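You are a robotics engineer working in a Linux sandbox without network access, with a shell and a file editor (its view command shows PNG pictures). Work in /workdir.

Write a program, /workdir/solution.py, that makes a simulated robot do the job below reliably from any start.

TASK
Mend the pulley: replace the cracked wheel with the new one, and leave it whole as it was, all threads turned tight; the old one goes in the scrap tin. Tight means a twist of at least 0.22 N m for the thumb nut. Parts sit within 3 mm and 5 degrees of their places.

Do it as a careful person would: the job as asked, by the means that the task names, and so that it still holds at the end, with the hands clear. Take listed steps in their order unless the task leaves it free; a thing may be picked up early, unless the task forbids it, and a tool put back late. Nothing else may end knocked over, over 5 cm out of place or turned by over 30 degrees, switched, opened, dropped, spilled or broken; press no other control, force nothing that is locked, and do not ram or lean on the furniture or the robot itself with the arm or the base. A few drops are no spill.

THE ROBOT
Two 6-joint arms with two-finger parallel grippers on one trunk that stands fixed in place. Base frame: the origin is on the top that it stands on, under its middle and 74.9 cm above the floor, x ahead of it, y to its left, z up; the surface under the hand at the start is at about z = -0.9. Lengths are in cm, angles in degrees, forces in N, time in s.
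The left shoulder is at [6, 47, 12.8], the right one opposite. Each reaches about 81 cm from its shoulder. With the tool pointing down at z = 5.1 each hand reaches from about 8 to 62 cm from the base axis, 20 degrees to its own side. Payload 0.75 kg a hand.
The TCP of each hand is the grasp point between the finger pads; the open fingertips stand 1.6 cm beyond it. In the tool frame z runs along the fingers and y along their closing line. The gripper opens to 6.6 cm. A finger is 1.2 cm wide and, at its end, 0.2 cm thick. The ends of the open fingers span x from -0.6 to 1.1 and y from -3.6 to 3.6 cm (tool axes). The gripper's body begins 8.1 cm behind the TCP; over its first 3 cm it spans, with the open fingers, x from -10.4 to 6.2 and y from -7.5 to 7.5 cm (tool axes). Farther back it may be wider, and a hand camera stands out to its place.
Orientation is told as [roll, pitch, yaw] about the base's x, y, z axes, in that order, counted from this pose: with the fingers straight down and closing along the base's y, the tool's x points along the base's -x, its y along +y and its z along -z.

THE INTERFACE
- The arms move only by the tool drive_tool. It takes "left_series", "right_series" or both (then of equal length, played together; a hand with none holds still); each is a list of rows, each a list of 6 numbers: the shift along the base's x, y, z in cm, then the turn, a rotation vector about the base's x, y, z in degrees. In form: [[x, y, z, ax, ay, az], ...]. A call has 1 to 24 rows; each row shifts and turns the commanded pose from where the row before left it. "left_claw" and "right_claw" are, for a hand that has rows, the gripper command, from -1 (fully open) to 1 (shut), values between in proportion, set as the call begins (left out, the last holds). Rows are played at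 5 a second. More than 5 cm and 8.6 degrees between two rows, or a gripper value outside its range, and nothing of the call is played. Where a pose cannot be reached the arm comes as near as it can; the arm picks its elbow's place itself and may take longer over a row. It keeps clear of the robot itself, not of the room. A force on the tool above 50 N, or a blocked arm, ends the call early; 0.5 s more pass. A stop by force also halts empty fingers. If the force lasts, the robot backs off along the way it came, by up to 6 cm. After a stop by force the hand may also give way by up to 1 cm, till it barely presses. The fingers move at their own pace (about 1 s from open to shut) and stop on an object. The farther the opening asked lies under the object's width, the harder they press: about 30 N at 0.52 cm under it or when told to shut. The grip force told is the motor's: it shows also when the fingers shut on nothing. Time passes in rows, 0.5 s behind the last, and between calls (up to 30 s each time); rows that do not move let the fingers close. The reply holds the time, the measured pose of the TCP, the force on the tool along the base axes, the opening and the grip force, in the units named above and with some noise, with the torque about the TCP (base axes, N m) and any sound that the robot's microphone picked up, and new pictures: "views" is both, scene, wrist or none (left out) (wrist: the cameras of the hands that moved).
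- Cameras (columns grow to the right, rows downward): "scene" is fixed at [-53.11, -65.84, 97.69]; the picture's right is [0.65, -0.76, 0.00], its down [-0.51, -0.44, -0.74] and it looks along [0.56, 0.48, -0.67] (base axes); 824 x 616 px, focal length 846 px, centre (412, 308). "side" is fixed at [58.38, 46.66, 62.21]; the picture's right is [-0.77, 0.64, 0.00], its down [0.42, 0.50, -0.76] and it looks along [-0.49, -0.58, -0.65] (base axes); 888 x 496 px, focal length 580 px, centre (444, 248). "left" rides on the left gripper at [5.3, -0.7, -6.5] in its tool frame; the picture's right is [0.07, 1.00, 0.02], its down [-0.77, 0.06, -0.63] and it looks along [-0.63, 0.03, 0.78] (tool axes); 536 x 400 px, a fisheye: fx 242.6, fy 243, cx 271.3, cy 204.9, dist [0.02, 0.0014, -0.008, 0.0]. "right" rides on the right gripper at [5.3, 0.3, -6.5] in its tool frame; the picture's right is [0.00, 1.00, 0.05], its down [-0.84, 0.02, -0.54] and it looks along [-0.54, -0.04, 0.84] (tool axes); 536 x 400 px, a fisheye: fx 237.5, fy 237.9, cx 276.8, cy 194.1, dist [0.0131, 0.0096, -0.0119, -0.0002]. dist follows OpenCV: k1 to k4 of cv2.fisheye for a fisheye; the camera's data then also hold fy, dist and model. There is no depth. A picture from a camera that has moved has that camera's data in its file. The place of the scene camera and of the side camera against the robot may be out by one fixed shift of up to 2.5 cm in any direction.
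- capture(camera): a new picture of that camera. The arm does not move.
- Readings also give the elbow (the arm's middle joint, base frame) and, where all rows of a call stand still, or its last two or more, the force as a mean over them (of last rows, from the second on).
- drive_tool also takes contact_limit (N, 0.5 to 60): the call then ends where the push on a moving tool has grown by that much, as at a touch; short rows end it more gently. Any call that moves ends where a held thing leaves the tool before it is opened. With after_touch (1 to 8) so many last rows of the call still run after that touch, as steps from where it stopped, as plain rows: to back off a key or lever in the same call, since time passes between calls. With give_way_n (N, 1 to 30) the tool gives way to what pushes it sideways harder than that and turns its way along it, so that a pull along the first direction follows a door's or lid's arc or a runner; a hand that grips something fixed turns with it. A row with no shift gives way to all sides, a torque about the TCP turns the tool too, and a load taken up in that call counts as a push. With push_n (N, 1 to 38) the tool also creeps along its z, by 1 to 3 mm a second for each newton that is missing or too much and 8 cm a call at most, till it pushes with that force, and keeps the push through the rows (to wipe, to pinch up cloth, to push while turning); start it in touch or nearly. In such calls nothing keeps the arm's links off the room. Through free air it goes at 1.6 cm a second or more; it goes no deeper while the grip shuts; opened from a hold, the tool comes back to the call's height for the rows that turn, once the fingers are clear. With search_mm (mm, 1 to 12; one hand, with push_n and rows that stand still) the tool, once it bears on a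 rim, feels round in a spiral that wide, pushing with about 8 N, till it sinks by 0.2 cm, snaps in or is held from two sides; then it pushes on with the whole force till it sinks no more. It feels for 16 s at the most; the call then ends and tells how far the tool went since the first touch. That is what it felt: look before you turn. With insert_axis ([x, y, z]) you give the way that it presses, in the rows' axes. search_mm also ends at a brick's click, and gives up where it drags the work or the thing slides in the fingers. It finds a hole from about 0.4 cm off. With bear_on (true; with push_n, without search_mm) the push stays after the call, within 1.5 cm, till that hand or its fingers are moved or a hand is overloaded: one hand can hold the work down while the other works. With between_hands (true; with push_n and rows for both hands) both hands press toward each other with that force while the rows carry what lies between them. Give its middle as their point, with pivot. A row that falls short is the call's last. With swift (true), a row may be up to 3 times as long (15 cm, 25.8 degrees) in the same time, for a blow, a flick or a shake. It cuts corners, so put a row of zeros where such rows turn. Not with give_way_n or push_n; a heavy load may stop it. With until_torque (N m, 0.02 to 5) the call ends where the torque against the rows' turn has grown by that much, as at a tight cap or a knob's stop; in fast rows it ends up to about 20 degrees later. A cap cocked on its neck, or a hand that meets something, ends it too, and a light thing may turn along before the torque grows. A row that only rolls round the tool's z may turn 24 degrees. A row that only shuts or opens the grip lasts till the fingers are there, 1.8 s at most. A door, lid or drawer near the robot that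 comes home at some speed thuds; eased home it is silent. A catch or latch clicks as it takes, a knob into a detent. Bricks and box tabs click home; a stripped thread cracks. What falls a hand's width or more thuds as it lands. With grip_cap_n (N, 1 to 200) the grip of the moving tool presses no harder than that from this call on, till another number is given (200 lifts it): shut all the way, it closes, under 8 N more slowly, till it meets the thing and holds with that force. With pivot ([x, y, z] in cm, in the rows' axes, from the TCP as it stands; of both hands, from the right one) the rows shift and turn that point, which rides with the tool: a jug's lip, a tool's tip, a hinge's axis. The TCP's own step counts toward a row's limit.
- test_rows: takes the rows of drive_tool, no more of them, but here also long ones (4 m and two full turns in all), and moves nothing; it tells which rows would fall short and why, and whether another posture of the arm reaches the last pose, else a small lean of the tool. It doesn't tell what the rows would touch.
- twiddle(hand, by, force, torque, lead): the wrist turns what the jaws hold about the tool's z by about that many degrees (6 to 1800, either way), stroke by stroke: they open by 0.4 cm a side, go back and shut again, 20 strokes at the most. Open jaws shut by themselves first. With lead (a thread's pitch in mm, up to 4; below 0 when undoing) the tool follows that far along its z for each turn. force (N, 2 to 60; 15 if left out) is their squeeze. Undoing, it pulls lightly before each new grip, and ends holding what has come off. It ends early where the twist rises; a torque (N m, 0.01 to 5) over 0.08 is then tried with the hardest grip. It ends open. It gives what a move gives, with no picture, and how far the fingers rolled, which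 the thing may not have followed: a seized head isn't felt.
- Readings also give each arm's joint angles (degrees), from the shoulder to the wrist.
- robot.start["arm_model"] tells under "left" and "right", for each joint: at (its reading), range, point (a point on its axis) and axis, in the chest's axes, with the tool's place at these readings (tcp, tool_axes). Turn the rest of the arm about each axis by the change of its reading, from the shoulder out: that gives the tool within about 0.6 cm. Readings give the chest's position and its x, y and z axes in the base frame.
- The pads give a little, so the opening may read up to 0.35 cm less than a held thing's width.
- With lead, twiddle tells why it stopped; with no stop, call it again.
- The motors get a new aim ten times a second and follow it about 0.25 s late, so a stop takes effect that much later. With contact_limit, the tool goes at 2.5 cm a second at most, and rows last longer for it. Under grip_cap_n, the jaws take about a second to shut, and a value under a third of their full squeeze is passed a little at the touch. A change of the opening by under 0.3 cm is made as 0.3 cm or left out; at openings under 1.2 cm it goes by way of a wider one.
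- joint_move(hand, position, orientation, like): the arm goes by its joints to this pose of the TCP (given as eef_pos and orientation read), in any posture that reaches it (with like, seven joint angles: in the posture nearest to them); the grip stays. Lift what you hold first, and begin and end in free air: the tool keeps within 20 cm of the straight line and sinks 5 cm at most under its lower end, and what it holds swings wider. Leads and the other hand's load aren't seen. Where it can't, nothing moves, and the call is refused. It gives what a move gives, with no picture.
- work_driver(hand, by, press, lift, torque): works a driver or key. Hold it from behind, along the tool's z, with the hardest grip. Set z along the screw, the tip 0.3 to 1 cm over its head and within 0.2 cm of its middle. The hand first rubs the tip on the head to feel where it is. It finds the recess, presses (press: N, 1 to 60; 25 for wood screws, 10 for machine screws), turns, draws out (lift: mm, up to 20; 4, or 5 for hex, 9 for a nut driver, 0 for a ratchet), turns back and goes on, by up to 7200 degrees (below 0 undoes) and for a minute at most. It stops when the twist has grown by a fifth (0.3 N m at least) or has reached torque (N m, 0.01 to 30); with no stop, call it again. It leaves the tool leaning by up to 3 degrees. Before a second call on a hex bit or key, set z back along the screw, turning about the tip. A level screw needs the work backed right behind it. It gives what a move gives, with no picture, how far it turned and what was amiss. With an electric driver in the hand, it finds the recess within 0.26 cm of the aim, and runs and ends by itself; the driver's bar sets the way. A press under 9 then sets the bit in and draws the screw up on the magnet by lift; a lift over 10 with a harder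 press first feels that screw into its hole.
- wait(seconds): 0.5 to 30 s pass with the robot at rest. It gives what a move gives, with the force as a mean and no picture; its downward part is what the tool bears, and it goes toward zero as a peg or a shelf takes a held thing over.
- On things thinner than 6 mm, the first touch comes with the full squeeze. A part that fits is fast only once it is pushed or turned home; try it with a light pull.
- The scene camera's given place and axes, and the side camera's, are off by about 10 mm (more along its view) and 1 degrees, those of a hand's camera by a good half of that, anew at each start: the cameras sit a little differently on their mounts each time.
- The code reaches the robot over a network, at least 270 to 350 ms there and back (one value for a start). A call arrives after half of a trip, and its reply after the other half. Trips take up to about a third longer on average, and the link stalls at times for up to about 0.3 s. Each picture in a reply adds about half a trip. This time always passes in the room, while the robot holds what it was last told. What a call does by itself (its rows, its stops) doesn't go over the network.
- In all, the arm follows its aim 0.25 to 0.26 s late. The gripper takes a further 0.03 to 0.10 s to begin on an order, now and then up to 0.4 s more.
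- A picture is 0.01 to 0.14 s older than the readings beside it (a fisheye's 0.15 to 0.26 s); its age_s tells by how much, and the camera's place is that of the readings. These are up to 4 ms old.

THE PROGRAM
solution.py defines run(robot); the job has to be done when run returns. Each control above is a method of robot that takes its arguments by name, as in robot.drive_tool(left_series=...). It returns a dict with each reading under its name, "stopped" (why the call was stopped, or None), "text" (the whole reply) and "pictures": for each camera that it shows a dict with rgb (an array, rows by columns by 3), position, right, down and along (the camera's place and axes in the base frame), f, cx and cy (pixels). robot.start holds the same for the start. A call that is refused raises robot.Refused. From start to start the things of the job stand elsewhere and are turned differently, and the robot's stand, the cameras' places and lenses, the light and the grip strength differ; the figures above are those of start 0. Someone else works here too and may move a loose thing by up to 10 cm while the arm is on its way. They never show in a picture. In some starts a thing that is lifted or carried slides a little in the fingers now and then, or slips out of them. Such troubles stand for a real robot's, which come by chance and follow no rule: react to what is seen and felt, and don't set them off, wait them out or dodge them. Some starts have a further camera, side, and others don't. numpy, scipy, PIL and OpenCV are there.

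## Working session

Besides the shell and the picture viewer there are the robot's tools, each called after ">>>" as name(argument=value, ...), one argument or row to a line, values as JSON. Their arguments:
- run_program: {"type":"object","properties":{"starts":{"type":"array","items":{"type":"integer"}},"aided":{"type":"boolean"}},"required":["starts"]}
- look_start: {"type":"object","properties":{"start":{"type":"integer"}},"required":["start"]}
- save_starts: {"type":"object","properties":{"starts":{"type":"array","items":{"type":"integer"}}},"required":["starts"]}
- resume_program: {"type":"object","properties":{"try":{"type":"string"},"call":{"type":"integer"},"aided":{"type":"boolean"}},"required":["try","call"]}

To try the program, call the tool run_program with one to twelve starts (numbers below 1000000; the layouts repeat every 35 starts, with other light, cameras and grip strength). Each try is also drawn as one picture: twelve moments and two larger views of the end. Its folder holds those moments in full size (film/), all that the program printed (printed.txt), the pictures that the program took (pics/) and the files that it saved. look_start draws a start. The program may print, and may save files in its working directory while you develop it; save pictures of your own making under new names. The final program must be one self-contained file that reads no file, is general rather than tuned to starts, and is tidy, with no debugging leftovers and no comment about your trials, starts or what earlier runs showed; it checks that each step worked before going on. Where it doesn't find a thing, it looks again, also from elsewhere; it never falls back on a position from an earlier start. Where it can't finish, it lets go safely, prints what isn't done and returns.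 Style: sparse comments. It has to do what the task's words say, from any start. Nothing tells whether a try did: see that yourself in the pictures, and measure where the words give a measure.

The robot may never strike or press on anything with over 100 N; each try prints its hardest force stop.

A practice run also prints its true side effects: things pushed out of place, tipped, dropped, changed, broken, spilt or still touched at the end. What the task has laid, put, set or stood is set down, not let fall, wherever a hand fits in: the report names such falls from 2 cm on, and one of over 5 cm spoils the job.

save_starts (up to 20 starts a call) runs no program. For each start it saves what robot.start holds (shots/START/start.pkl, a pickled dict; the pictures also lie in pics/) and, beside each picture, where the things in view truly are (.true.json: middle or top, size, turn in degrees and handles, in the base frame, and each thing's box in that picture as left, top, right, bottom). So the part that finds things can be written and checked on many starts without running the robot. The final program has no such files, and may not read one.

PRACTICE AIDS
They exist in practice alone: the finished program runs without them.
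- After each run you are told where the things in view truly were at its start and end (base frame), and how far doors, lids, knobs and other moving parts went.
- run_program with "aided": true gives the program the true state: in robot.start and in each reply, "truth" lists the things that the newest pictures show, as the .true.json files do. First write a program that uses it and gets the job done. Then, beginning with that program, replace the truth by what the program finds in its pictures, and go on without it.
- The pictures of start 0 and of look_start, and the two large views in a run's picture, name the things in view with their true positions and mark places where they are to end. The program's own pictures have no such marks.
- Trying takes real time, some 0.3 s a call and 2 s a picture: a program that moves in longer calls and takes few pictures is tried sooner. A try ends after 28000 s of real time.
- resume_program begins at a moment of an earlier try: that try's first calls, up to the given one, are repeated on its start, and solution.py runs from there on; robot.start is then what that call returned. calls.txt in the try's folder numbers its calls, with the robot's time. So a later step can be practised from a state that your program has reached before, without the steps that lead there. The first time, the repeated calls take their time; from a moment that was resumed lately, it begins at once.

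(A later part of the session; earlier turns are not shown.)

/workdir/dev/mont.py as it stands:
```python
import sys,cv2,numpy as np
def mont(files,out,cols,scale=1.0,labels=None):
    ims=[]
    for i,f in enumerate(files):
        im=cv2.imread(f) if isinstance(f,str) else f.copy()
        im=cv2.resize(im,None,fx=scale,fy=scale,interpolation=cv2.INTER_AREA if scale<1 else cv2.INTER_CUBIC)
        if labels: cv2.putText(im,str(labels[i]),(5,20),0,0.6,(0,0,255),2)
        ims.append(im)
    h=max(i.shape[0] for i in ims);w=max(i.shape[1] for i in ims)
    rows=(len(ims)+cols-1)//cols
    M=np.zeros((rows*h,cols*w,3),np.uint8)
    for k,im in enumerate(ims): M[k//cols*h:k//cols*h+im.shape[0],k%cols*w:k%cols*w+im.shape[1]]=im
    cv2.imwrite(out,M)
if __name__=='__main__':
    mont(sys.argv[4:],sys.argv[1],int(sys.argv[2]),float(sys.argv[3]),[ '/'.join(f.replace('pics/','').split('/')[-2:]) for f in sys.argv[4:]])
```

```bash
cd /workdir && cat src/30_arm.py src/40_bench.py
```

```text
# ---------------------------------------------------------------- the arms

JOINTS = [0, 1, 3, 4, 5, 6]
SLACK = np.array([0.22, 0.65, 0.45, 0.0, 0.15, 0.2]) * DEG  # how far friction holds a joint short of its aim
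SAG = np.array([0.0, -1.05, -0.6, 0.0, 0.0, 0.0]) * DEG  # how far a joint's aim lies over where it comes to rest
MAX_ROLL = 162 * DEG
MAX_REACH = 54.8
PINCH = np.array([0.25, 0.0, 1.0])  # the middle of the pads' ends, in tool axes


def leaning(angle):
    rotation = turn([0, angle, 0])
    return frame(PINCH - rotation @ PINCH, rotation)


class Arm:
    """One arm, worked with its fingers down.

    The true joint angles are the motors' readings plus an offset that is found by sight.
    The roll is the hand's yaw, counted from the direction in which the arm points.
    The place is the TCP's position and the roll, as they would be without a lean.
    """

    def __init__(self, robot, side):
        self.robot, self.side, self.sign = robot, side, 1 if side == "left" else -1
        model, chest = robot.start["arm_model"][side], UP * robot.start["chest position"][2]
        self.zero = np.radians(model["at"])[JOINTS]
        self.points = np.array(model["point"])[JOINTS] + chest
        axes = np.array(model["axis"])[JOINTS]
        self.axes = axes / norm(axes)[:, None]
        self.tool = frame(model["tcp"] + chest, Rotation.from_matrix(np.transpose(model["tool_axes"])).as_matrix())
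        self.shoulder = self.points[1, :2]
        self.joints, self.offset, self.lean = self.zero, np.zeros(6), 0.0
        self.read(robot.start)
        self.aim, self.sag, self.lead = self.joints + SAG, SAG, np.zeros(6)
        self.place = np.r_[self.position, self.roll]
        self.mount = inverse(self.pose) @ Shot(robot.start["pictures"][side]).pose
        self.held = self.grasp = None

    def forward(self, joints):
        """The tool's pose and the Jacobian."""
        pose, axes, points = np.eye(4), [], []
        for axis, point, angle in zip(self.axes, self.points, joints - self.zero):
            axes.append(pose[:3, :3] @ axis)
            points.append(carry(pose, point))
            rotation = turn(axis * angle)
            pose = pose @ frame(point - rotation @ point, rotation)
        pose = pose @ self.tool
        return pose, np.c_[np.cross(axes, pose[:3, 3] - points), axes].T

    def solve(self, goal, joints):
        for _ in range(25):
            pose, jacobian = self.forward(joints)
            step = np.linalg.solve(jacobian, gap(goal, pose))
            joints = joints + step / max(1, np.abs(step).max() / 0.3)
            if np.abs(step).max() < 1e-4:
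                return joints
        raise Trouble(f"the {self.side} arm cannot reach there")

    def read(self, reply):
        self.reply = reply
        rotation = Rotation.from_euler("xyz", self.reading("orientation"), degrees=True).as_matrix()
        self.joints = self.solve(frame(self.reading("eef_pos"), rotation @ FINGERS_DOWN),
                                 np.radians(self.reading("joint angles"))[JOINTS])

    def reading(self, name):
        return self.reply[f"{self.side}_{name}"]

    @property
    def opening(self):
        return self.reading("gripper_width")

    @property
    def pose(self):
        return self.forward(self.joints + self.offset)[0]

    @property
    def position(self):
        return (self.pose @ leaning(-self.lean))[:3, 3]

    @property
    def roll(self):
        wrist = self.sign * self.joints[5]
        return wrist + wrap(yaw_of(self.pose) - self.heading(self.position) - wrist)

    def heading(self, position):
        return np.arctan2(position[..., 1] - self.shoulder[1], position[..., 0] - self.shoulder[0])

    def stretch(self, position):
        return norm(position[..., :2] - self.shoulder)

    def joints_for(self, place):
        heading = self.heading(place)
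        seed = np.r_[-self.sign * heading, self.joints[1:5], self.sign * place[3]]
        return self.solve(hand_down(place[:3], heading + place[3]) @ leaning(self.lean), seed) - self.offset

    def reaches(self, position):
        return self.stretch(position) < MAX_REACH

    def roll_for(self, position, yaw):
        return wrap(yaw - self.heading(position))

    def play(self, aims, opening=None, picture=False, **options):
        """Drive the motors through the aims. Tells whether until_torque ended the move."""
        if opening is not None:
            options[f"{self.side}_claw"] = float(np.clip(1 - 2 * opening / FULL_OPENING, -1, 1))
        for first in range(0, len(aims), 24):
            part = aims[first:first + 24]
            poses = [self.forward(aim)[0] for aim in [self.aim, *part]]
            rows = np.array([gap(b, a) for a, b in zip(poses, poses[1:])]) / spread_of(1, 1)
            if picture and first + 24 >= len(aims):
                options["views"] = "wrist"
            self.read(self.robot.drive_tool(**{f"{self.side}_series": rows.tolist()}, **options,
                                            swift=bool(norm(rows[:, 3:]).max() > 8.5)))
            self.aim = part[-1]
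            if self.reply["stopped"]:
                self.aim, self.lead = self.joints, np.zeros(6)
                if "until_torque" in options and "torque" in self.reply["stopped"]:
                    self.place[3] = self.roll
                    return True
                self.place = np.r_[self.position, self.roll]
                raise Trouble(self.reply["stopped"])
        return False

    def anchor(self):
        """Make the commanded pose, which rows only ever shift, equal to the aim."""
        pose = self.forward(self.aim)[0]
        orientation = Rotation.from_matrix(pose[:3, :3] @ FINGERS_DOWN).as_euler("xyz", degrees=True)
        self.read(self.robot.joint_move(hand=self.side, position=pose[:3, 3].tolist(),
                                        orientation=orientation.tolist(), like=self.reading("joint angles")))

    def go(self, position, roll=None, lean=None, step=2.2, learn=0.9, **options):
        """Move in a straight line, leading each joint by its friction.

        learn is the part of the remaining error that later moves allow for; it is for free air only.
        """
        way = np.r_[position, self.place[3] if roll is None else roll] - self.place
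        leans = [self.lean, self.lean if lean is None else lean]
        count = 1 + int(max(norm(way[:3]) / step, abs(way[3]) / (14 * DEG), np.ptp(leans) / (4 * DEG))
                        + min(norm(way[:3]), 1))
        goal, aims = self.joints_for(self.place), []
        for part in (1 - np.cos(np.linspace(0, np.pi, count + 1)[1:])) / 2:
            self.lean = np.interp(part, [0, 1], leans)
            before, goal = goal, self.joints_for(self.place + part * way)
            self.lead = np.clip(self.lead + (goal - before) / (0.1 * DEG), -1, 1)
            aims.append(goal + self.sag + self.lead * SLACK)
        self.place = self.place + way
        self.play(aims, **options)
        jacobian = self.forward(goal)[1]
        error = jacobian @ (goal - self.joints)
        if norm(error[:3]) > 2.5 or norm(error[3:]) > 8 * DEG:
            self.relax()
            raise Trouble(f"the {self.side} arm was held up on its way")
        self.sag = self.sag + learn * np.linalg.solve(jacobian, error * [1, 1, 1, 0.5, 0.5, 0.5])

    def above(self, position, height):
        """A point on a slanting approach, along which no joint has to turn back."""
        heading = self.heading(position)
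        return position + height * np.array([-0.25 * np.sin(heading), 0.25 * np.cos(heading), 1])

    def creep(self, position):
        """Come down exactly onto a point in short steps, each correcting the last."""
        for height in (1.3, 0.9, 0.55, 0.25, 0.0):
            self.go(self.above(position, height), step=0.5, learn=0.6)

    def sink(self, z, push=0.4):
        """Go straight down to a height, or until held back by push. Returns the height reached."""
        while self.place[2] > z + 0.01 and self.position[2] - self.place[2] < push:
            self.go(np.r_[self.place[:2], max(z, self.place[2] - 0.3)], learn=0)
        return self.position[2]

    def twist(self, angle, rise=0.0, rate=22 * DEG, **options):
        """Turn the wrist while the other joints rest, free to follow what is held."""
        start, self.lead = self.place, np.zeros(6)
        self.place = start + [0, 0, rise, angle]
        places = np.linspace(start, self.place, 2 + int(abs(angle) / rate))[1:]
        return self.play([self.joints_for(place) + self.sag for place in places], **options)

    def set_opening(self, opening):
        self.twist(0, opening=opening)

    def relax(self):
        """Stay where the hand is, without pushing."""
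        self.place, self.lead = np.r_[self.position, self.roll], np.zeros(6)
        count = 1 + int(np.abs(self.joints + self.sag - self.aim).max() / (2 * DEG))
        self.play(np.linspace(self.aim, self.joints + self.sag, count + 1)[1:])

    def look(self):
        self.play([self.aim] * 2, picture=True)
        return self.shot(self.reply["pictures"][self.side], self.joints, self.opening)

    def shot(self, picture, joints, opening=FULL_OPENING):
        shot = Shot(picture, self.forward(joints + self.offset)[0] @ self.mount)
        mask_fingers(shot, self.mount, opening)
        return shot


# ---------------------------------------------------------------- the bench

TABLE = Grid((-14, 50), (-46, 46), 0.4)
FIXTURES = [disc(4.8, -2, 5.5), disc(3.6, 5.5, 11.5)] + [
    shape for y in (-47, 47) for shape in (Prism((16, 10.5), 0.5, -2, 1.5, (1, y)), disc(6.0, 0, 18, (6, y)))]
# Balls round the hand in tool axes: x, y, z, radius. Those of a finger count y from its pad.
HAND_BALLS = np.array([[5.3, 0, -7.3, 1.9], [3, 0, -11, 3.2], [0, 6, -9.8, 2.5], [0, -6, -9.8, 2.5],
                       [-8.0, 0, -11, 3.3], [-3.5, 0, -11, 3.5], [0, 0, -18, 4]])
FINGER_BALLS = np.array([[0.3, 2.0, -4.5, 2.5], [0.3, 0.7, -1.0, 0.9], [0.3, 0.1, 1.1, 0.5]])


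def solid_distance(prism, points):
    side = prism.distance(points[..., :2])
    over = np.maximum(points[..., 2] - prism.high, prism.low - points[..., 2])
    return np.hypot(np.maximum(side, 0), np.maximum(over, 0)) + np.minimum(np.maximum(side, over), 0)


class Bench:
    """What is known of the table: the pulley, the loose things and the free room."""

    def __init__(self):
        self.pose, self.scale, self.things = None, 1.0, []
        self.open_table = np.full(TABLE.xy.shape[:2], 30, np.float32)

    @property
    def z(self):
        return self.pose[2, 3]

    def point(self, xy, z):
        return carry(self.pose, np.r_[xy, z] * self.scale)

    def seat_of(self, thing):
        return level(self.point(thing.seat, thing.seat_height), yaw_of(self.pose))

    def model(self):
        """The rims and the solids of the pulley as far as it is put together."""
        rims, solids = list(BOARD_RIMS), [PLATE, *POSTS]
        for thing in self.things:
            if thing.seated:
                solids.append(thing.body.moved(thing.seat, thing.seat_height))
                if isinstance(thing, Nut) and thing.tight:
                    rims += [(rim.moved(thing.seat, thing.seat_height), *rest) for rim, *rest in thing.rims]
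        return rims, solids

    def fit_pulley(self, shot, guesses, spread):
        rims, solids = self.model()
        return fit_pose(shot, guesses, self.scale, rims, spread, solids)

    def spot_pulley(self, shot):
        """Rough poses of the pulley in a picture."""
        grid, guesses = Grid((-4, 42), (-32, 32), 0.5), []
        for z in (-0.5, -2.0, 1.0):
            score, xy, yaw = best(grid, *match(shot, grid, PULLEY_PATTERN, z, self.scale, np.arange(0, 180, 4) * DEG))
            if self.pose is not None:
                yaw = yaw_of(self.pose) + wrap(yaw - yaw_of(self.pose), np.pi)
            guesses.append((score, level([*xy, z], yaw)))
        return [pose for _, pose in sorted(guesses, key=lambda guess: -guess[0])]

    def spot(self, shot, thing, grid=TABLE):
        """The best match for a thing that lies on the table or on something else: its score and rough pose."""
        ground, found = self.ground(grid.xy, thing), []
        for z in [self.z] if thing.oblong or thing.pose is None else np.unique(ground):
            pattern = [row for row in thing.pattern if z == self.z or row[0] != "table"]
            scores, yaws = match(shot, grid, pattern, z, thing.scale, np.arange(0, 180, 5 if thing.oblong else 180) * DEG)
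            there = ground < z + 2.2 if thing.oblong else ground == z
            score, xy, yaw = best(grid, np.where(there, scores - 0.15 * (z > self.z), -1), yaws)
            found.append((score, level([*xy, z], yaw)))
        return max(found, key=lambda row: row[0])

    def solids(self, ignored=None):
        """Each known solid on the table: its shape, pose and scale."""
        return [(shape, self.pose, self.scale) for shape in (BOARD, PLATE, *POSTS)] + [
            (thing.body, thing.pose, thing.scale) for thing in self.things
            if thing.pose is not None and thing is not ignored]

    def ground(self, xy, thing):
        """The height at which the thing would come to lie at each place."""
        ground = np.full(xy.shape[:-1], self.z)
        for shape, pose, scale in self.solids(thing):
            top = pose[2, 3] + (Tin.floor if shape is Tin.body else shape.high * scale)
            inside = shape.distance(carry(inverse(pose), at_height(xy, top))[..., :2] / scale) < 0
            ground[inside] = np.maximum(ground[inside], top)
        return ground

    def map_table(self, shots):
        """Note how far each place is from whatever is neither bare table nor a known thing."""
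        free = np.max([TABLE.view(shot, shot.layers["table"], self.z) for shot in shots], 0) > 0.3
        ground = at_height(TABLE.xy, self.z + 0.5)
        free |= np.minimum(self.things_distance(ground), self.fixture_distance(ground) - 1) < 1.5
        free = cv2.morphologyEx(free.astype(np.uint8), cv2.MORPH_CLOSE, np.ones((5, 5), np.uint8))
        free = cv2.morphologyEx(free, cv2.MORPH_OPEN, np.ones((7, 7), np.uint8))
        inside, outside = (cv2.distanceTransform(mask, cv2.DIST_L2, 5) for mask in (free, 1 - free))
        self.open_table = (inside - outside) * TABLE.cell

    def fixture_distance(self, points):
        pole = np.hypot(points[..., 0] + 0.3 * (points[..., 2] - 8), points[..., 1]) - 2.3
        return np.min([pole] + [solid_distance(shape, points) for shape in FIXTURES], 0)

    def things_distance(self, points, ignored=None, hollow=False):
        distances = []
        for shape, pose, scale in self.solids(ignored):
            local = carry(inverse(pose), points) / scale
            if hollow and shape is Tin.body:
                wall = np.abs(shape.distance(local[..., :2]) + 0.3) - 0.3
                distances.append(np.hypot(np.maximum(wall, 0), np.maximum(local[..., 2] - shape.high, 0)))
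            else:
                distances.append(solid_distance(shape, local) * scale)
        return np.min(distances, 0)

    def room(self, points, ignored=None):
        """The distance to the nearest obstacle. What is not known is taken to rise steeply, as the leaflet does."""
        edge = TABLE.lookup(self.open_table, points[..., :2].reshape(len(points), -1, 2)).reshape(points.shape[:-1])
        unknown = (2 * edge + points[..., 2] - self.z) / np.sqrt(5)
        unknown = np.maximum(unknown, points[..., 2] - self.z - 29)
        return np.min([unknown, self.fixture_distance(points), self.things_distance(points, ignored, True)], 0)

    def clearance(self, arm, places, opening, thing=None, lean=0.0):
        """The room round the hand, and round the thing in it, at each place (x, y, z, roll)."""
        fingers = FINGER_BALLS + [0, opening / 2, 0, 0]
        balls = np.r_[HAND_BALLS, fingers, fingers * [1, -1, 1, 1]]
        balls[:, :3] = carry(leaning(lean), balls[:, :3])
        if thing is not None:
            rim = thing.body.outline(14)[0] * thing.scale + [thing.grip_x, 0]
            balls = np.r_[balls, at_height(at_height(rim, TIP), 0)]
        yaw = (arm.heading(places) + places[:, 3])[:, None]
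        x, y, z = -balls[:, 0], balls[:, 1], -balls[:, 2] + 0 * yaw
        offsets = np.stack([x * np.cos(yaw) - y * np.sin(yaw), x * np.sin(yaw) + y * np.cos(yaw), z], -1)
        return (self.room(places[:, None, :3] + offsets, thing) - balls[:, 3]).min(1)
```

```bash
cd /workdir && sed -n 1,420p src/50_job.py
```

```text
# ---------------------------------------------------------------- the job

CRUISE = 14.0  # the hand's height over the table when it carries
LOOKOUTS = [(20, 22, 25), (7, 23, 25)]
MORE_LOOKOUTS = [(14, 32, 22), (26, 30, 22), (17, 12, 22), (21, 3, 22)]
LEANS = (36 * DEG, -44 * DEG)  # as far as the hand can lean either way with its fingertips at the table
REST = (20, 35, 24)
TIGHT, TIGHT_ENOUGH = 0.36, 0.28  # N m over the twist of a nut that runs free


class Job:
    def __init__(self, robot):
        self.robot = robot
        self.arms = [Arm(robot, "left"), Arm(robot, "right")]
        self.bench = Bench()
        self.nuts = [Nut(1.0, stud) for stud in STUDS]
        self.strap = Strap(1.0, np.zeros(2))
        self.old = self.new = self.tin = None

    # ---- moving about

    def use(self, arm):
        for other in self.arms:
            if other is not arm:
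                self.rest(other)
        return arm

    def rest(self, arm):
        position = np.array(REST) * [1, arm.sign, 1]
        if norm(arm.place[:3] - position) > 3:
            self.travel(arm, position, arm.roll_for(position, 0))

    def rise(self, arm):
        z = self.bench.z + CRUISE
        if arm.place[2] < z - 0.5:
            arm.go(np.r_[arm.place[:2], z], lean=0.0, step=1.0 if arm.held else 1.6)

    def travel(self, arm, position, roll):
        """Go to a place at or above cruising height, round whatever stands in the way."""
        if self.bench.pose is None:
            return arm.go(position, roll)
        self.rise(arm)
        start, end = arm.place, np.r_[position, roll]
        middle = (start + end) / 2
        vias = np.array([middle] + [[x, y, middle[2], turned] for x in range(9, 28, 3) for y in range(-28, 29, 4)
                                    for turned in (start[3], middle[3], end[3])])
        parts = np.linspace(0, 1, 14)[:, None, None]
        paths = np.r_[start + parts * (vias - start), vias + parts * (end - vias)]
        room = self.bench.clearance(arm, paths.reshape(-1, 4), arm.opening, arm.held).reshape(len(paths), -1)
        room = np.minimum(room, np.minimum(arm.stretch(paths) - 14, MAX_REACH + 2 - arm.stretch(paths)))
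        lack = np.maximum(min(2.0, room[0, 0], room[-1, 0]) - room.min(0), 0)
        choice = np.argmin(40 * lack + norm(vias - start) + norm(end - vias) + (np.arange(len(vias)) > 0))
        note('travel', arm.side, start, end, vias[choice] if choice else '', room[:, choice].min())  #dbg
        if choice:
            arm.go(vias[choice, :3], vias[choice, 3])
        arm.go(position, roll)

    def hover(self, arm, place):
        self.travel(arm, np.r_[place[:2], self.bench.z + CRUISE], place[3])

    def grip_places(self, arm, thing, positions, yaws):
        """The hand's places for holding a thing whose foot is at the positions."""
        middle = arm.grasp[:3, 3] if arm.held is thing else [thing.grip_x, 0, TIP + thing.tips]
        hands = positions + np.c_[middle[0] * np.cos(yaws) + middle[1] * np.sin(yaws),
                                  middle[0] * np.sin(yaws) - middle[1] * np.cos(yaws), middle[2] + 0 * yaws]
        return np.c_[hands, arm.roll_for(hands, yaws)]

    def grip_place(self, arm, thing, position, yaw):
        return self.grip_places(arm, thing, position, np.array([yaw]))[0]

    def best_yaw(self, arm, thing, pose, square=False):
        """The hand's yaw that leaves most room when it holds the thing at the pose."""
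        yaws = yaw_of(pose) + np.arange(0, 360, 180 if thing.oblong or square else 10) * DEG
        places = self.grip_places(arm, thing, pose[:3, 3], yaws)
        room = np.min([self.bench.clearance(arm, places + [0, 0, lift, 0], self.open_for(thing), thing)
                       for lift in (0, 4, 8, 12)], 0)
        score = np.minimum(room, 2.5) - 0.1 * np.abs(places[:, 3]) - 99 * (np.abs(places[:, 3]) > MAX_ROLL)
        note('best_yaw', thing.name, places[score.argmax()], room[score.argmax()])  #dbg
        return yaws[score.argmax()]

    @staticmethod
    def open_for(thing):
        return min(thing.width + 1.5, FULL_OPENING)

    # ---- looking

    def survey(self):
        """Find the pulley and the loose things, and calibrate both hands on the way."""
        bench, views, sightings = self.bench, [], []
        bench.pose, bench.things = None, [*self.nuts, self.strap, *(Wheel(1.0, stud) for stud in STUDS)]
        for part in bench.things:
            part.seated = part.tight = True
        for arm in self.arms:
            x, y, z = arm.position
            for index, lookout in enumerate([(22, np.clip(arm.sign * y, 10, 36), max(z, 26)), *LOOKOUTS]):
                position = np.array(lookout) * [1, arm.sign, 1]
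                arm.go(position, arm.roll_for(position, 0), opening=FULL_OPENING)
                if index:
                    arm.look()
                    views.append((arm, arm.reply["pictures"][arm.side], arm.joints))
                else:
                    arm.anchor()
            self.rest(arm)
            pictures = [self.robot.start["pictures"][arm.side]] + [view[1] for view in views if view[0] is arm]
            blend = Shot(dict(pictures[0], rgb=np.mean([picture["rgb"] for picture in pictures], 0)))
            arm.mount, agreement = fit_mount(blend, arm.mount)
            note('mount', agreement)  #dbg
            if agreement < 0.6:
                raise Trouble(f"the {arm.side} camera does not show its fingers")

        def sight(arm, picture, joints):
            shot = arm.shot(picture, joints)
            guesses = [] if bench.pose is None else [bench.pose]
            pose, agreement = bench.fit_pulley(shot, guesses + bench.spot_pulley(shot), spread_of(1.5, 4))
            note('sighting', arm.side, agreement, pose[:3, 3])  #dbg
            if agreement > 0.7:
                sightings.append((arm, joints, view_from(shot.pose, pose, bench.scale)))
                if bench.pose is None:
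                    bench.pose = level(pose[:3, 3], yaw_of(pose))
                self.calibrate(sightings)

        for view in views:
            sight(*view)
        if not sightings:
            raise Trouble("the pulley was not found")
        main = self.nearest_arm(bench.pose[:3, 3])
        for arm in sorted(self.arms, key=lambda arm: arm is main):
            near, far = sorted(STUDS, key=lambda stud: arm.stretch(bench.point(stud, 0)))
            for stud, z in [(near, 18)] + [(near, 14), (far, 14)] * (arm is main):
                place = self.sighting_place(arm, stud, z)
                self.travel(self.use(arm), place[:3], place[3])
                arm.look()
                views.append((arm, arm.reply["pictures"][arm.side], arm.joints))
                sight(*views[-1])
        shots = [arm.shot(picture, joints) for arm, picture, joints in views]
        self.tell_wheels_apart(shots)
        self.tin = Tin(1.0)
        for thing in (self.tin, self.new):
            bench.things.append(thing)
            if not self.recognise(thing, shots):
                self.search(thing)
        bench.map_table(shots)

    def calibrate(self, sightings):
        """Fit the pulley's pose and size, and the joints' offsets, to the sightings of it."""
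        bench, first = self.bench, self.bench.pose
        spread = np.r_[3, 3, 3, 0.2, 0.06, [1.5 * DEG] * 12]

        def residuals(guess):
            values = guess * spread
            bench.pose, bench.scale = nudged(first, np.r_[values[:3], 0, 0, values[3]]), 1 + values[4]
            self.arms[0].offset, self.arms[1].offset = values[5:11], values[11:]
            misses = [guess]
            for arm, joints, view in sightings:
                seen = arm.forward(joints + arm.offset)[0] @ arm.mount @ inverse(
                    frame(view[:3, 3] * bench.scale, view[:3, :3]))
                misses.append(gap(seen, bench.pose) / spread_of(0.05 * (norm(view[:3, 3]) / 22) ** 2, 0.3))
            return np.concatenate(misses)

        misses = residuals(least_squares(residuals, np.zeros(len(spread)), loss="soft_l1", f_scale=2).x)
        note('calibrate', bench.pose[:3, 3], bench.scale * 100, self.arms[0].offset / DEG, self.arms[1].offset / DEG, norm(misses[17:].reshape(-1, 6)))  #dbg
        for part in bench.things:
            part.scale, part.pose = bench.scale, bench.seat_of(part)

    def tell_wheels_apart(self, shots):
        """The cracked wheel is the one that is weathered brown."""
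        bench = self.bench
        wheels = [thing for thing in bench.things if isinstance(thing, Wheel)]
        sides = at_height([[x, y] for x in (-0.8, 0, 0.8) for y in (-2.35, 2.35)], Wheel.body.high) * bench.scale
        whiteness = [np.mean([sample(shot.layers["white"] * shot.clear, shot.pixels(carry(wheel.pose, sides)))
                              for shot in shots]) for wheel in wheels]
        note('whiteness', *whiteness)  #dbg
        if abs(whiteness[0] - whiteness[1]) < 0.15:
            raise Trouble("the cracked wheel cannot be told from the good one")
        worn = wheels[np.argmin(whiteness)]
        self.old, self.new = CrackedWheel(bench.scale, worn.seat), Wheel(bench.scale, worn.seat)
        self.old.pose, self.old.seated = worn.pose, True
        bench.things[bench.things.index(worn)] = self.old

    def nearest_arm(self, *positions):
        return min(self.arms, key=lambda arm: max(arm.stretch(position) for position in positions))

    def recognise(self, thing, shots, grid=TABLE):
        """Find a loose thing in the pictures, and note its pose."""
        spotted = sorted(((*self.bench.spot(shot, thing, grid), shot) for shot in shots), key=lambda row: -row[0])
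        for score, guess, shot in spotted[:3]:
            if score > 0.45:
                spread = spread_of((1, 1, 0.1), (0.01, 0.01, 5 if thing.oblong else 0.01))
                pose, agreement = fit_pose(shot, [guess], thing.scale, thing.rims, spread)
                note('recognise', thing.name, score, agreement, guess[:3, 3], pose[:3, 3], yaw_of(pose) / DEG)  #dbg
                if agreement > 0.5 or score > 0.7:
                    thing.pose = pose if agreement > 0.5 else guess
                    return True
        note('not recognised', thing.name, [row[0] for row in spotted])  #dbg
        return False

    def search(self, thing):
        """Look for a thing from all lookouts, the nearest first."""
        lookouts = [(arm, np.array(lookout) * [1, arm.sign, 1]) for arm in self.arms
                    for lookout in LOOKOUTS + MORE_LOOKOUTS]
        if thing.pose is not None:
            lookouts.sort(key=lambda lookout: norm(lookout[1] - thing.position))
        for arm, position in lookouts:
            self.travel(self.use(arm), position, arm.roll_for(position, 0))
            if self.recognise(thing, [self.look(arm)]):
                return
        raise Trouble(f"the {thing.name} was not found")

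    def look(self, arm):
        shot = arm.look()
        if arm.held:
            outline = shot.pixels(carry(arm.grasp, arm.held.corners(40)), arm.mount)
            shot.mask(cv2.convexHull(outline.astype(np.float32))[:, 0])
        return shot

    def confirm(self, arm, thing):
        """Look at a loose thing from above. Tells whether it still lies where it did."""
        before = thing.pose
        x, y, _ = before[:3, 3]
        if not self.recognise(thing, [self.look(arm)], Grid((x - 19, x + 19), (y - 19, y + 19), 0.3)):
            self.search(thing)
            return False
        turned = thing.oblong and abs(wrap(yaw_of(thing.pose) - yaw_of(before), np.pi)) > 12 * DEG
        return norm(thing.position[:2] - [x, y]) < 1.5 and not turned

    def viewpoint(self, arm, xy, height, yaw):
        """The hand's place at a height over the table, or the nearest that it reaches."""
        limit = MAX_REACH - 0.6 * (height - CRUISE)
        position = np.r_[arm.shoulder + (xy - arm.shoulder) * min(1, limit / arm.stretch(xy)), self.bench.z + height]
        return np.r_[position, np.clip(arm.roll_for(position, yaw), -MAX_ROLL, MAX_ROLL)]

    def sighting_place(self, arm, stud, height=CRUISE):
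        """The hand's place over a stud, with its camera over that end of the board."""
        yaw = yaw_of(self.bench.pose) + np.pi * (stud[0] > 0)
        return self.viewpoint(arm, self.bench.point(stud, 0)[:2], height, yaw)

    def take_bearings(self, arm, stud):
        """Correct the arm's offsets by a close look at the pulley."""
        bench = self.bench
        self.hover(arm, self.sighting_place(arm, stud))
        for spread in (spread_of(0.3, 0.15), spread_of(1, 1)):
            shot = self.look(arm)
            seen, agreement = bench.fit_pulley(shot, [bench.pose], spread)
            note('bearings', agreement, gap(bench.pose @ inverse(seen) @ arm.pose, arm.pose) / spread_of(1, 1))  #dbg
            if agreement > 0.65:
                arm.offset = arm.solve(bench.pose @ inverse(seen) @ arm.pose, arm.joints + arm.offset) - arm.joints
                shot.pose = arm.pose @ arm.mount
                return shot
        raise Trouble("the pulley is not seen where it should be")

    def check_grasp(self, arm):
        """See how the held thing sits in the fingers."""
        thing = arm.held
        arm.look()
        if not self.grips(arm, thing):
            raise Trouble(f"the {thing.name} is no longer in the fingers")
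        shot = Shot(arm.reply["pictures"][arm.side], arm.mount)
        guesses = [nudged(arm.grasp, [x, 0, z]) for z in (0, 0.5) for x in (0, 0.6, -0.6)]
        for tilt in (4, 0.1):
            grasp, agreement = fit_pose(shot, guesses, thing.scale, thing.rims,
                                        spread_of((0.3, 0.1, 0.3), (0.5, tilt, 0.5)))
            note('grasp', thing.name, agreement, arm.grasp[:3, 3], grasp[:3, 3], grasp[:2, 2] / DEG, grasp[1, 0] / DEG)  #dbg
            if agreement > 0.45:
                arm.grasp = grasp
            if thing.oblong or abs(grasp[0, 2]) > 3 * DEG:
                break
            guesses = [frame(arm.grasp[:3, 3], FINGERS_DOWN)]  # a slighter tilt cannot be told from none

    @staticmethod
    def grips(arm, thing):
        return -0.5 < arm.opening - thing.width < 0.2 and arm.reading("gripper_force") > 5

    # ---- taking and putting

    def bring(self, thing, put, goal):
        """Take a thing and put it, by way of the table if it needs another grip or the other arm."""
        for _ in range(5):
            arm = next((arm for arm in self.arms if arm.held is thing), None) or self.take(thing, goal)
            if thing.upside_down:
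                self.turn_over(arm, thing)
            elif not arm.reaches(goal) or self.askew(arm) and put not in (self.lay_down, self.scrap):
                self.lay_down(arm, thing, self.nearest_arm(goal))
            else:
                return put(arm, thing)
        raise Trouble(f"no good grip on the {thing.name}")

    @staticmethod
    def askew(arm):
        return abs(arm.grasp[0, 2]) > 7 * DEG or abs(arm.grasp[2, 3] - TIP - arm.held.tips) > 0.45

    def persist(self, step, attempts=8):
        for left in reversed(range(attempts)):
            try:
                self.recover()
                return step()
            except Trouble as trouble:
                note('TROUBLE', trouble)  #dbg
                if not left:
                    raise
                print(f"Trying again: {trouble}")

    def recover(self):
        """Note what has left the fingers, let go of what is not to be carried, and lift the hands."""
        for arm in self.arms:
            thing = arm.held
            if thing:
                arm.play([arm.aim] * 3)
                if not self.grips(arm, thing):
                    below = arm.pose @ arm.grasp
                    seat, arm.held = self.bench.seat_of(thing), None
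                    thing.seated = norm(gap(below, seat)[:2]) < 1.5
                    thing.pose = seat if thing.seated else level([*below[:2, 3], self.bench.z], yaw_of(below))
            if not arm.held and arm.reading("gripper_force") > 5:
                arm.set_opening(arm.opening + 1.5)
            if self.bench.pose is not None:
                self.rise(arm)

    def take(self, thing, goal):
        """Pick a thing up, if possible with an arm that also reaches the goal. Returns that arm."""
        for _ in range(4):
            arm = self.nearest_arm(thing.position, goal)
            if not arm.reaches(thing.position):
                arm = self.nearest_arm(thing.position)
            self.use(arm)
            if thing.seated and isinstance(thing, Nut):
                self.unscrew(arm, thing)
                break
            yaw = self.best_yaw(arm, thing, thing.pose, thing.seated)
            arm.set_opening(FULL_OPENING)
            if thing.seated:
                self.take_bearings(arm, self.stud_for(thing, yaw))
            self.hover(arm, self.grip_place(arm, thing, thing.position, yaw))
            if thing.seated or self.confirm(arm, thing):
                self.close_on(arm, thing, yaw)
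                break
        else:
            raise Trouble(f"the {thing.name} keeps moving")
        arm.held, arm.grasp = thing, frame(carry(inverse(arm.pose), thing.position), FINGERS_DOWN)
        thing.pose, thing.seated = None, False
        self.rise(arm)
        self.check_grasp(arm)
        return arm

    def stud_for(self, thing, yaw):
        """The stud that a part goes on; for the strap, the one on the camera's side."""
        return STUDS[int(np.cos(yaw - yaw_of(self.bench.pose)) < 0)] if thing is self.strap else thing.seat

    def close_on(self, arm, thing, yaw):
        """Lower the open fingers round a thing, with a last look on the way, and shut them."""
        entry = (thing.body.high * thing.scale - thing.tips + 0.3) * UP
        place = self.grip_place(arm, thing, thing.position, yaw)
        arm.go(arm.above(place[:3] + entry, 2.0), place[3], opening=self.open_for(thing))
        spread = spread_of((0.5, 0.5, 0.02 if thing.seated else 0.3), (0.01, 0.01, 3 if thing.oblong else 0.01))
        shot, fits = arm.look(), []
        for thing.upside_down in (False, True) if isinstance(thing, Nut) and not thing.seated else (False,):
            fits.append((*fit_pose(shot, [thing.pose], thing.scale, thing.rims, spread), thing.upside_down))
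        pose, agreement, thing.upside_down = max(fits, key=lambda row: row[1])
        note('close_on', thing.name, np.array([row[1] for row in fits]), thing.position, gap(pose, thing.pose) / spread_of(1, 1))  #dbg
        if agreement < (0.3 if thing.seated else 0.5):
            thing.seated = False
            raise Trouble(f"the {thing.name} is not seen under the hand")
        if not thing.seated:
            thing.pose = pose
        if thing.oblong:
            yaw += wrap(yaw_of(thing.pose) - yaw, np.pi)
        place = self.grip_place(arm, thing, thing.position, yaw)
        arm.go(arm.above(place[:3] + entry, 1.7), place[3])
        arm.creep(place[:3] + entry)
        if arm.sink(place[2]) > place[2] + 0.45:
            raise Trouble(f"the fingers did not get round the {thing.name}")
        note('down', arm.position - place[:3], st(arm))  #dbg
        arm.set_opening(0)
        note('shut', arm.position - place[:3], thing.width, st(arm))  #dbg
        if not self.grips(arm, thing):
            raise Trouble(f"the fingers missed the {thing.name}")

    def set_down(self, arm, thing, place):
        """Lower the held thing until it rests, and let go."""
        arm.go(arm.above(place[:3] + 3 * UP, 1.7), place[3])
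        arm.creep(place[:3] + 3 * UP)
        arm.go(place[:3] + 1.0 * UP, step=0.4, learn=0)
        height = arm.sink(place[2] - 1.6) - place[2]
        note('set_down', thing.name, height, st(arm))  #dbg
        if height > 0.8:
            raise Trouble(f"the {thing.name} met something before it was down")
        self.let_go(arm)
        self.rise(arm)

    def let_go(self, arm):
        thing = arm.held
        arm.relax()
        pose = arm.pose @ arm.grasp
        thing.pose, arm.held = level(pose[:3, 3], yaw_of(pose)), None
        arm.set_opening(self.open_for(thing))

    def lay_down(self, arm, thing, taker=None, leans=()):
        """Lay the held thing on bare table, within the taker's reach and where the hand has room to lean."""
        bench = self.bench
        spots = at_height(Grid((0, 36), (-36, 36), 0.7).xy.reshape(-1, 2), bench.z)
        stretch = np.array([arm.stretch(spots), (taker or arm).stretch(spots)])
        near, far = (26, 45) if leans else (22, MAX_REACH - 0.7)
        spots = spots[(stretch.min(0) > near) & (stretch.max(0) < far)]
        spots = spots[(bench.room(spots + 0.5 * UP, thing) > thing.width / 2)
                      & (bench.ground(spots[:, :2], thing) == bench.z)]
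        if not len(spots):
            raise Trouble(f"there is no room to lay the {thing.name} down")
        yaws = np.tile(yaw_of(bench.pose) + np.arange(0, 360, 45) * DEG, len(spots))
        spots = np.repeat(spots, 8, 0)
        places = self.grip_places(arm, thing, spots, yaws)
        opening = self.open_for(thing)
        room = np.min([bench.clearance(arm, places + [0, 0, lift, 0], opening, thing) for lift in (0, 6, 12)]
                      + [bench.clearance(arm, places, opening, thing, lean) for lean in leans], 0)
        shared = np.all([other.reaches(spots - [0, 6 * arm.sign, 0]) for other in self.arms], 0)
        score = (np.minimum(room, 3.5) - 0.04 * norm(spots - bench.pose[:3, 3]) - 0.1 * np.abs(places[:, 3])
                 - 1.0 * shared - 0.1 * np.maximum(10 - spots[:, 0], 0) - 99 * (np.abs(places[:, 3]) > MAX_ROLL))
        if leans:  # in the arm's own plane the wrist would pass its dead point
            score -= 99 * (np.abs(np.abs(places[:, 3]) - 95 * DEG) > 35 * DEG)
        choice = score.argmax()
```

```bash
cd /workdir && sed -n 421,900p src/50_job.py
```

```text
        note('lay_down', thing.name, places[choice], room[choice])  #dbg
        self.hover(arm, places[choice])
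        self.check_grasp(arm)
        self.set_down(arm, thing, self.grip_place(arm, thing, spots[choice], yaws[choice]))

    def turn_over(self, arm, nut):
        """Turn a nut right side up, first onto its rim and then onto its collar."""
        self.lay_down(arm, nut, leans=LEANS)
        x, y, z = carry(level(nut.position, yaw_of(arm.pose)), PINCH)
        for middle in (0.6 * nut.scale, nut.width / 2):
            arm.go([x, y, z + 3.5])
            arm.go([x, y, z + 3.5], lean=LEANS[0])
            arm.go([x, y, z + 2.2], step=0.5)
            arm.sink(z + middle, push=0.25)
            arm.look(); note('flip', arm.position - [x, y, z], st(arm), tr('thumb nut'))  #dbg
            arm.set_opening(0)
            if not self.grips(arm, nut):
                raise Trouble("the fingers missed the nut")
            arm.go([x, y, z + 3.5], step=0.6)
            arm.go([x, y, z + 3.5], lean=LEANS[1])
            arm.go([x, y, z + 2.6], step=0.5)
            arm.sink(z, push=0.25)
            arm.relax()
            arm.set_opening(self.open_for(nut))
            arm.look(); note('flipped', arm.position - [x, y, z], st(arm), tr('thumb nut'))  #dbg
        self.rise(arm)

    def find_tin(self, arm):
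        """Look into the tin, past what the hand holds."""
        for _ in range(3):
            heading = arm.heading(self.tin.position)
            place = self.viewpoint(arm, carry(level(self.tin.position, heading), [4, 0, 0])[:2], 20, heading)
            self.travel(self.use(arm), place[:3], place[3])
            if self.confirm(arm, self.tin):
                return
            if not arm.reaches(self.tin.position):
                raise Trouble("the tin is out of this arm's reach")
        raise Trouble("the tin is not where it was last seen")

    def scrap(self, arm, wheel):
        self.find_tin(arm)
        floor = level([*self.tin.position[:2], self.bench.z + Tin.floor], yaw_of(self.tin.pose))
        yaw = self.best_yaw(arm, wheel, floor)
        self.hover(arm, self.grip_place(arm, wheel, floor[:3, 3], yaw))
        self.check_grasp(arm)
        self.set_down(arm, wheel, self.grip_place(arm, wheel, floor[:3, 3], yaw))
        self.confirm(arm, wheel)
        self.find_tin(arm)
        x, y, z = carry(inverse(self.tin.pose), wheel.position)
        if Tin.body.distance(np.array([x, y])) > -1.5 or z > 1:
            raise Trouble("the cracked wheel is not in the tin")

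    def seat(self, arm, part):
        """Put a wheel or the strap on the studs."""
        bench, seat = self.bench, self.bench.seat_of(part)
        yaw = self.best_yaw(arm, part, seat, square=True)
        self.take_bearings(arm, self.stud_for(part, yaw))
        self.slip_on(arm, part, seat[:3, 3], yaw, 0.9)
        self.let_go(arm)
        part.pose, part.seated = seat, True
        self.rise(arm)
        pose, agreement = fit_pose(arm.look(), [seat], part.scale, part.rims, spread_of(0.5, 2))
        note('seated', part.name, agreement, gap(pose, seat) / spread_of(1, 1))  #dbg
        if agreement < 0.4 or norm(gap(pose, seat)[:3]) > 0.5:
            raise Trouble(f"the {part.name} does not sit in its place")

    def slip_on(self, arm, part, position, yaw, tolerance):
        """Lower the held part over the studs until its foot is at the position."""
        entry = (self.bench.point(part.seat, STUD_TOP)[2] + 0.3 - position[2]) * UP
        for aside in (0, 0.2, -0.2):
            target = carry(level(position, yaw), [aside, 0, 0])
            place = self.grip_place(arm, part, target, yaw)
            arm.go(arm.above(place[:3] + entry, 2.2), place[3])
            self.check_grasp(arm)
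            if self.askew(arm):
                raise Trouble(f"the {part.name} sits askew in the fingers")
            place = self.grip_place(arm, part, target, yaw)
            arm.creep(place[:3] + entry)
            note('entry', part.name, arm.position - place[:3] - entry, st(arm))  #dbg
            height = arm.sink(place[2] - 1.0) - place[2]
            note('sunk', part.name, arm.position - place[:3], st(arm))  #dbg
            if height < tolerance:
                return
            arm.go(place[:3] + entry + 0.7 * UP, step=1.0, learn=0)
        raise Trouble(f"the {part.name} did not go over the stud")

    # ---- the threads

    def stroke_range(self, arm, nut):
        """The widest run of rolls in which the hand can turn over a nut."""
        rolls = np.linspace(-MAX_ROLL, MAX_ROLL, 55)
        places = np.c_[np.tile(self.bench.point(nut.seat, nut.seat_height + 4.5), (len(rolls), 1)), rolls]
        room = self.bench.clearance(arm, places, self.open_for(nut), nut)
        runs = np.split(rolls, np.flatnonzero(room < min(1.2, np.median(room))))
        widest = max(runs, key=len)
        note('stroke_range', widest[[0, -1]] / DEG, room.min())  #dbg
        return widest[0], widest[-1]

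    def nut_height(self, arm, nut):
        """See how far a nut on its stud stands over the strap."""
        shot, seat = self.take_bearings(arm, nut.seat), self.bench.seat_of(nut)
        pose, agreement = fit_pose(shot, [nut.pose, nudged(seat, THREAD * UP), seat], nut.scale, nut.rims,
                                   spread_of((0.01, 0.01, 0.5), 0.01))
        note('nut_height', agreement, gap(pose, seat)[:3], tr('thumb nut'))  #dbg
        if agreement < 0.5:
            nut.seated = nut.threaded = nut.tight = False
            raise Trouble("the nut is not seen on its stud")
        height = np.clip(pose[2, 3] - seat[2, 3], 0, THREAD * nut.scale)
        nut.pose = nudged(seat, height * UP)
        return height

    def grip_nut(self, arm, nut, roll):
        """Take hold of a nut that is on its stud."""
        arm.set_opening(self.open_for(nut))
        self.nut_height(arm, nut)
        position = nut.position + (TIP + nut.tips) * UP
        arm.go(arm.above(position + 1.2 * UP, 1.9), roll)
        arm.creep(position + 1.2 * UP)
        if abs(arm.sink(position[2]) - position[2]) > 0.3:
            raise Trouble("the fingers did not get round the nut")
        self.shut_on_nut(arm, nut)

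    def shut_on_nut(self, arm, nut):
        arm.set_opening(0)
        note('shut_on_nut', arm.position - arm.place[:3], st(arm))  #dbg
        if not self.grips(arm, nut) or norm(arm.position - arm.place[:3]) > 0.45:
            raise Trouble("the fingers missed the nut")

    def regrip_nut(self, arm, nut, roll):
        arm.set_opening(self.open_for(nut))
        arm.twist(roll - arm.place[3])
        self.shut_on_nut(arm, nut)

    def turn_nut(self, arm, nut, angle, **options):
        """Turn the gripped nut, following its thread. Tells whether its twist ended the stroke."""
        lead, (z, roll) = PITCH * nut.scale / (2 * np.pi), arm.place[2:]
        stopped = arm.twist(angle, lead * angle, **options)
        arm.place[2] = z + lead * (arm.place[3] - roll)
        nut.pose = nudged(nut.pose, (arm.place[2] - z) * UP)
        note('turn_nut', angle / DEG, arm.position - arm.place[:3], st(arm), tr('thumb nut'))  #dbg
        if not self.grips(arm, nut):
            raise Trouble("the fingers came off the nut")
        return stopped

    @staticmethod
    def comes_off(arm):
        """Try the gripped nut with a light pull."""
        place, z = arm.place, arm.position[2]
        arm.go(np.r_[place[:2], z + 0.6], step=0.3, learn=0)
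        note('pull', arm.position[2] - z, st(arm))  #dbg
        if arm.position[2] > z + 0.3:
            return True
        arm.place = place
        arm.twist(0)
        return False

    def unscrew(self, arm, nut):
        low, high = self.stroke_range(arm, nut)
        self.grip_nut(arm, nut, low)
        nut.threaded = nut.tight = False
        for _ in range(int(20 * np.pi / (high - low))):
            self.turn_nut(arm, nut, high - low)
            z = arm.position[2]
            if nut.position[2] > self.bench.point(nut.seat, nut.seat_height + THREAD / 2)[2] and self.comes_off(arm):
                nut.pose = nudged(nut.pose, (arm.position[2] - z) * UP)
                return
            self.regrip_nut(arm, nut, low)
        raise Trouble("the nut does not come off")

    def start_nut(self, arm, nut):
        """Set the held nut on its stud and turn it until the thread has taken."""
        low, high = self.stroke_range(arm, nut)
        start = self.bench.point(nut.seat, nut.seat_height + THREAD)
        self.take_bearings(arm, nut.seat)
        self.slip_on(arm, nut, start, arm.heading(start) + high - DEG, 0.25)
        arm.place[2] = arm.position[2] - 0.5
        nut.pose = level(start)
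        self.turn_nut(arm, nut, low - arm.place[3], rate=14 * DEG)
        arm.place[2] = arm.position[2]
        if self.comes_off(arm):
            raise Trouble("the thread did not take")
        arm.held, nut.seated, nut.threaded = None, True, True
        arm.set_opening(self.open_for(nut))
        self.rise(arm)

    def tighten(self, nut):
        arm = self.use(self.nearest_arm(nut.position))
        low, high = self.stroke_range(arm, nut)
        nearly_home = self.bench.point(nut.seat, nut.seat_height + 1.8 * PITCH)[2]
        self.grip_nut(arm, nut, high)
        running = []
        for _ in range(int(30 * np.pi / (high - low))):
            self.turn_nut(arm, nut, -4 * DEG)
            running.append(arm.reading("wrist_torque")[2])
            rate = 20 * DEG if nut.position[2] > nearly_home else 5 * DEG
            if running[-1] > TIGHT_ENOUGH or self.turn_nut(arm, nut, low - arm.place[3], rate=rate, until_torque=0.17):
                if arm.place[3] < low + 40 * DEG:
                    self.regrip_nut(arm, nut, high)
                twists = []
                while len(twists) < 14 and max(twists, default=0) < TIGHT:
                    self.turn_nut(arm, nut, -2 * DEG)
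                    twists.append(arm.reading("wrist_torque")[2] - min(np.median(running), 0.15))
                note('twists', np.array(twists), np.array(running))  #dbg
                if max(twists) >= TIGHT or sorted(twists)[-2] >= TIGHT_ENOUGH:
                    arm.set_opening(self.open_for(nut))
                    self.rise(arm)
                    nut.tight = self.nut_height(arm, nut) < 0.3
                    break
            self.regrip_nut(arm, nut, high)
        if not nut.tight:
            nut.threaded = False
            raise Trouble("the nut does not come tight on the strap")

    # ---- the whole

    def take_off(self, part):
        self.bring(part, self.lay_down, self.bench.seat_of(part)[:3, 3])

    def put_on(self, part):
        self.bring(part, self.seat, self.bench.seat_of(part)[:3, 3])

    def screw_on(self, nut):
        if not nut.threaded:
            self.bring(nut, self.start_nut, self.bench.seat_of(nut)[:3, 3])
        self.tighten(nut)

    def steps(self):
        first, second = self.nuts
        return [
            ("find the pulley, the new wheel and the tin", self.survey),
            ("take the first nut off", lambda: self.take_off(first)),
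            ("take the second nut off", lambda: self.take_off(second)),
            ("take the strap off", lambda: self.take_off(self.strap)),
            ("put the cracked wheel in the tin", lambda: self.bring(self.old, self.scrap, self.tin.position)),
            ("fit the new wheel", lambda: self.put_on(self.new)),
            ("put the strap back", lambda: self.put_on(self.strap)),
            ("screw the first nut tight", lambda: self.screw_on(first)),
            ("screw the second nut tight", lambda: self.screw_on(second)),
        ]

    def withdraw(self):
        for arm in self.arms:
            if arm.held:
                self.lay_down(arm, arm.held)
        self.use(None)


def run(robot):
    job = Job(robot)
    steps = job.steps()
    try:
        while steps:
            note('STEP', steps[0][0])  #dbg
            job.persist(steps[0][1])
            steps.pop(0)
        print("The pulley is mended.")
    except (Trouble, robot.Refused) as trouble:
        print(f"Gave up: {trouble}. Not done: {'; '.join(name for name, _ in steps)}.")
    try:
        job.persist(job.withdraw, attempts=3)
    except (Trouble, robot.Refused) as trouble:
        print(f"The hands could not be cleared: {trouble}")
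```

```bash
cd /workdir && cat dev/n.sh; cat dev/build.py; cat dev/lib.py; cat dev/ed.py; ls runs | tail -15; ls dev
```

```text
#!/bin/bash
# n.sh RUN grep-args : compact notes
r=$1; shift
sed 's/ lag=\[[^]]*\]//; s/ p=\[[^]]*\]//; s/; the commanded pose.*//; s/ t=[0-9]*\]/]/; s/  */ /g; s/\[ /[/g; s/ \]/]/g' /workdir/runs/$r/notes.txt | grep -v "${X:-travel}" | grep "$@" | cut -c1-${W:-190}
import glob,sys
src=''.join(open(f).read() for f in sorted(glob.glob('/workdir/src/*.py')))
if 'final' in sys.argv:
    src=''.join(l for l in src.splitlines(True) if '#dbg' not in l)
else:
    src+=open('/workdir/dev/log.py').read()+open('/workdir/dev/rec.py').read()+'''
_run = run
def run(robot):
    r = Log(robot)
    try: _run(r)
    except Exception: traceback.print_exc(); note('CRASH', traceback.format_exc())
    finally: r.save(); save_rec()
'''
    for f in sys.argv[1:]: src+=open(f).read()
open('/workdir/solution.py','w').write(src)
compile(src,'solution.py','exec')
import os;os.environ["OPENBLAS_NUM_THREADS"]="1"
import glob,json,pickle,sys,time
sys.path.insert(0,'/workdir/dev')
for _f in sorted(glob.glob('/workdir/src/*.py')): exec(compile(open(_f).read(),_f,'exec'))
from mont import mont
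np.set_printoptions(precision=2,suppress=True,linewidth=200)
def truth(i):
    T={}
    for j in (i%35,i%35+35):
      for f in glob.glob(f'/workdir/shots/{j}/pics/*.true.json'):
        for t in json.load(open(f))['things']:
            if 'centre' not in t:
                T.setdefault(t['name'],dict(t,centre=t['top']));continue
            n=t['name']
            if n=='wheel': n='new' if t['centre'][2]<2 else 'good'
            T[n]=t
    T['s']=T['pulley strap']['size'][0]/13.2;T['z0']=T['new']['foot_top_z'][0]
    T['B']=level([*T['pulley strap']['centre'][:2],T['z0']],(T['pulley strap']['yaw']%180)*DEG)
    return T
def start(i): return pickle.load(open(f'/workdir/shots/{i}/start.pkl','rb'))
def bgr(x): return np.clip(x[...,::-1],0,255).astype(np.uint8).copy()
def note(*a): pass
import functools
@functools.lru_cache(1)
def log(run): return pickle.load(open(f'/workdir/runs/{run}/log.pkl','rb'))
def runs(pat): return sorted(f.split('/')[-2] for f in glob.glob(f'/workdir/runs/{pat}/rec.pkl'))
def fits(run,kind='fits',**k):
    F=[f for f in pickle.load(open(f'/workdir/runs/{run}/rec.pkl','rb'))[kind] if all(f[a]==b for a,b in k.items())]
    for f in F:
        o=log(run)[f['pic'][0]][2];f.update(run=run,rgb=o['pictures'][f['pic'][1]]['rgb'],truth=o.get('truth'))
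    return F
def shot_of(f):
    s=Shot.__new__(Shot);s.rgb=f['rgb'].astype(np.float32);s.clear=np.unpackbits(f['clear']).reshape(s.rgb.shape[:2]).astype(np.float32)
    s.focal,s.centre,s.dist,s.pose=f['focal'],f['centre'],f['dist'],f['pose'];return s
def draw(shot,pose,scale,rims,solids=(),zoom=3,reach=3,size=None):
    view=view_from(shot.pose,pose,scale);e=rim_edges(shot,view,rims,solids,reach)
    im=cv2.resize(bgr(shot.rgb*(0.75+0.25*shot.clear[...,None])),None,fx=zoom,fy=zoom,interpolation=cv2.INTER_CUBIC)
    allp=[]
    for prism,_,count in rims:
        xy,n=prism.outline(count);facing=np.sum((view[:2,3]-xy)*n,1)>0
        for p in shot.pixels(at_height(xy,np.where(facing,prism.low,prism.high)),view):
            allp.append(p);cv2.circle(im,tuple(((p+.5)*zoom).round().astype(int).tolist()),1,(0,0,255),-1)
    for p,m in zip(e.found,e.misses(view)): cv2.circle(im,tuple(((p+.5)*zoom).round().astype(int).tolist()),1,(0,255,0) if abs(m)<1.2 else (255,0,255),-1)
    a=np.clip((np.min(allp,0)-15)*zoom,0,None).astype(int);b=((np.max(allp,0)+15)*zoom).astype(int)
    im=im[a[1]:b[1],a[0]:b[0]]
    if size and im.size: k=size/max(im.shape[:2]);im=cv2.resize(im,None,fx=k,fy=k,interpolation=cv2.INTER_AREA if k<1 else cv2.INTER_CUBIC)
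    return im
import glob
def sub(old,new,count=1):
    hits=[f for f in sorted(glob.glob('/workdir/src/*.py')) if old in open(f).read()]
    assert len(hits)==1,(hits,old[:80])
    s=open(hits[0]).read();assert s.count(old)==count,(s.count(old),old[:80])
    open(hits[0],'w').write(s.replace(old,new))
def between(a,b,new):
    """replace from the start of a up to (not including) b"""
    hits=[f for f in sorted(glob.glob('/workdir/src/*.py')) if a in open(f).read()]
    assert len(hits)==1,(hits,a)
    s=open(hits[0]).read();assert s.count(a)==1,a
    i=s.index(a);j=len(s) if b is None else s.index(b,i+1)
    open(hits[0],'w').write(s[:i]+new+s[j:])
013_start20
013_start24
013_start3
013_start4
013_start8
014_start0
014_start1
014_start2
014_start20
014_start24
014_start4
014_start5
014_start6
014_start7
014_start8
a1.py
a2.py
a3.py
a4.py
a5.py
arm1.py
ba0.pkl
base.py
build.py
c1.py
c2.py
c3.py
c4.py
c5.py
c6.py
c7.py
c8.py
calls.py
cam.py
d1.py
d2.py
e0.py
e1.py
e2.py
e3.py
e4.py
ed.py
fits.pkl
kin.py
lib.py
log.py
mont.py
mounts.pkl
n.sh
rec.py
replay.py
slips.py
summ.py
tin.py
z.py
```

```bash
cd /workdir && python dev/build.py final && wc -l solution.py && python -c "import solution"
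```

```text
1445 solution.py
```

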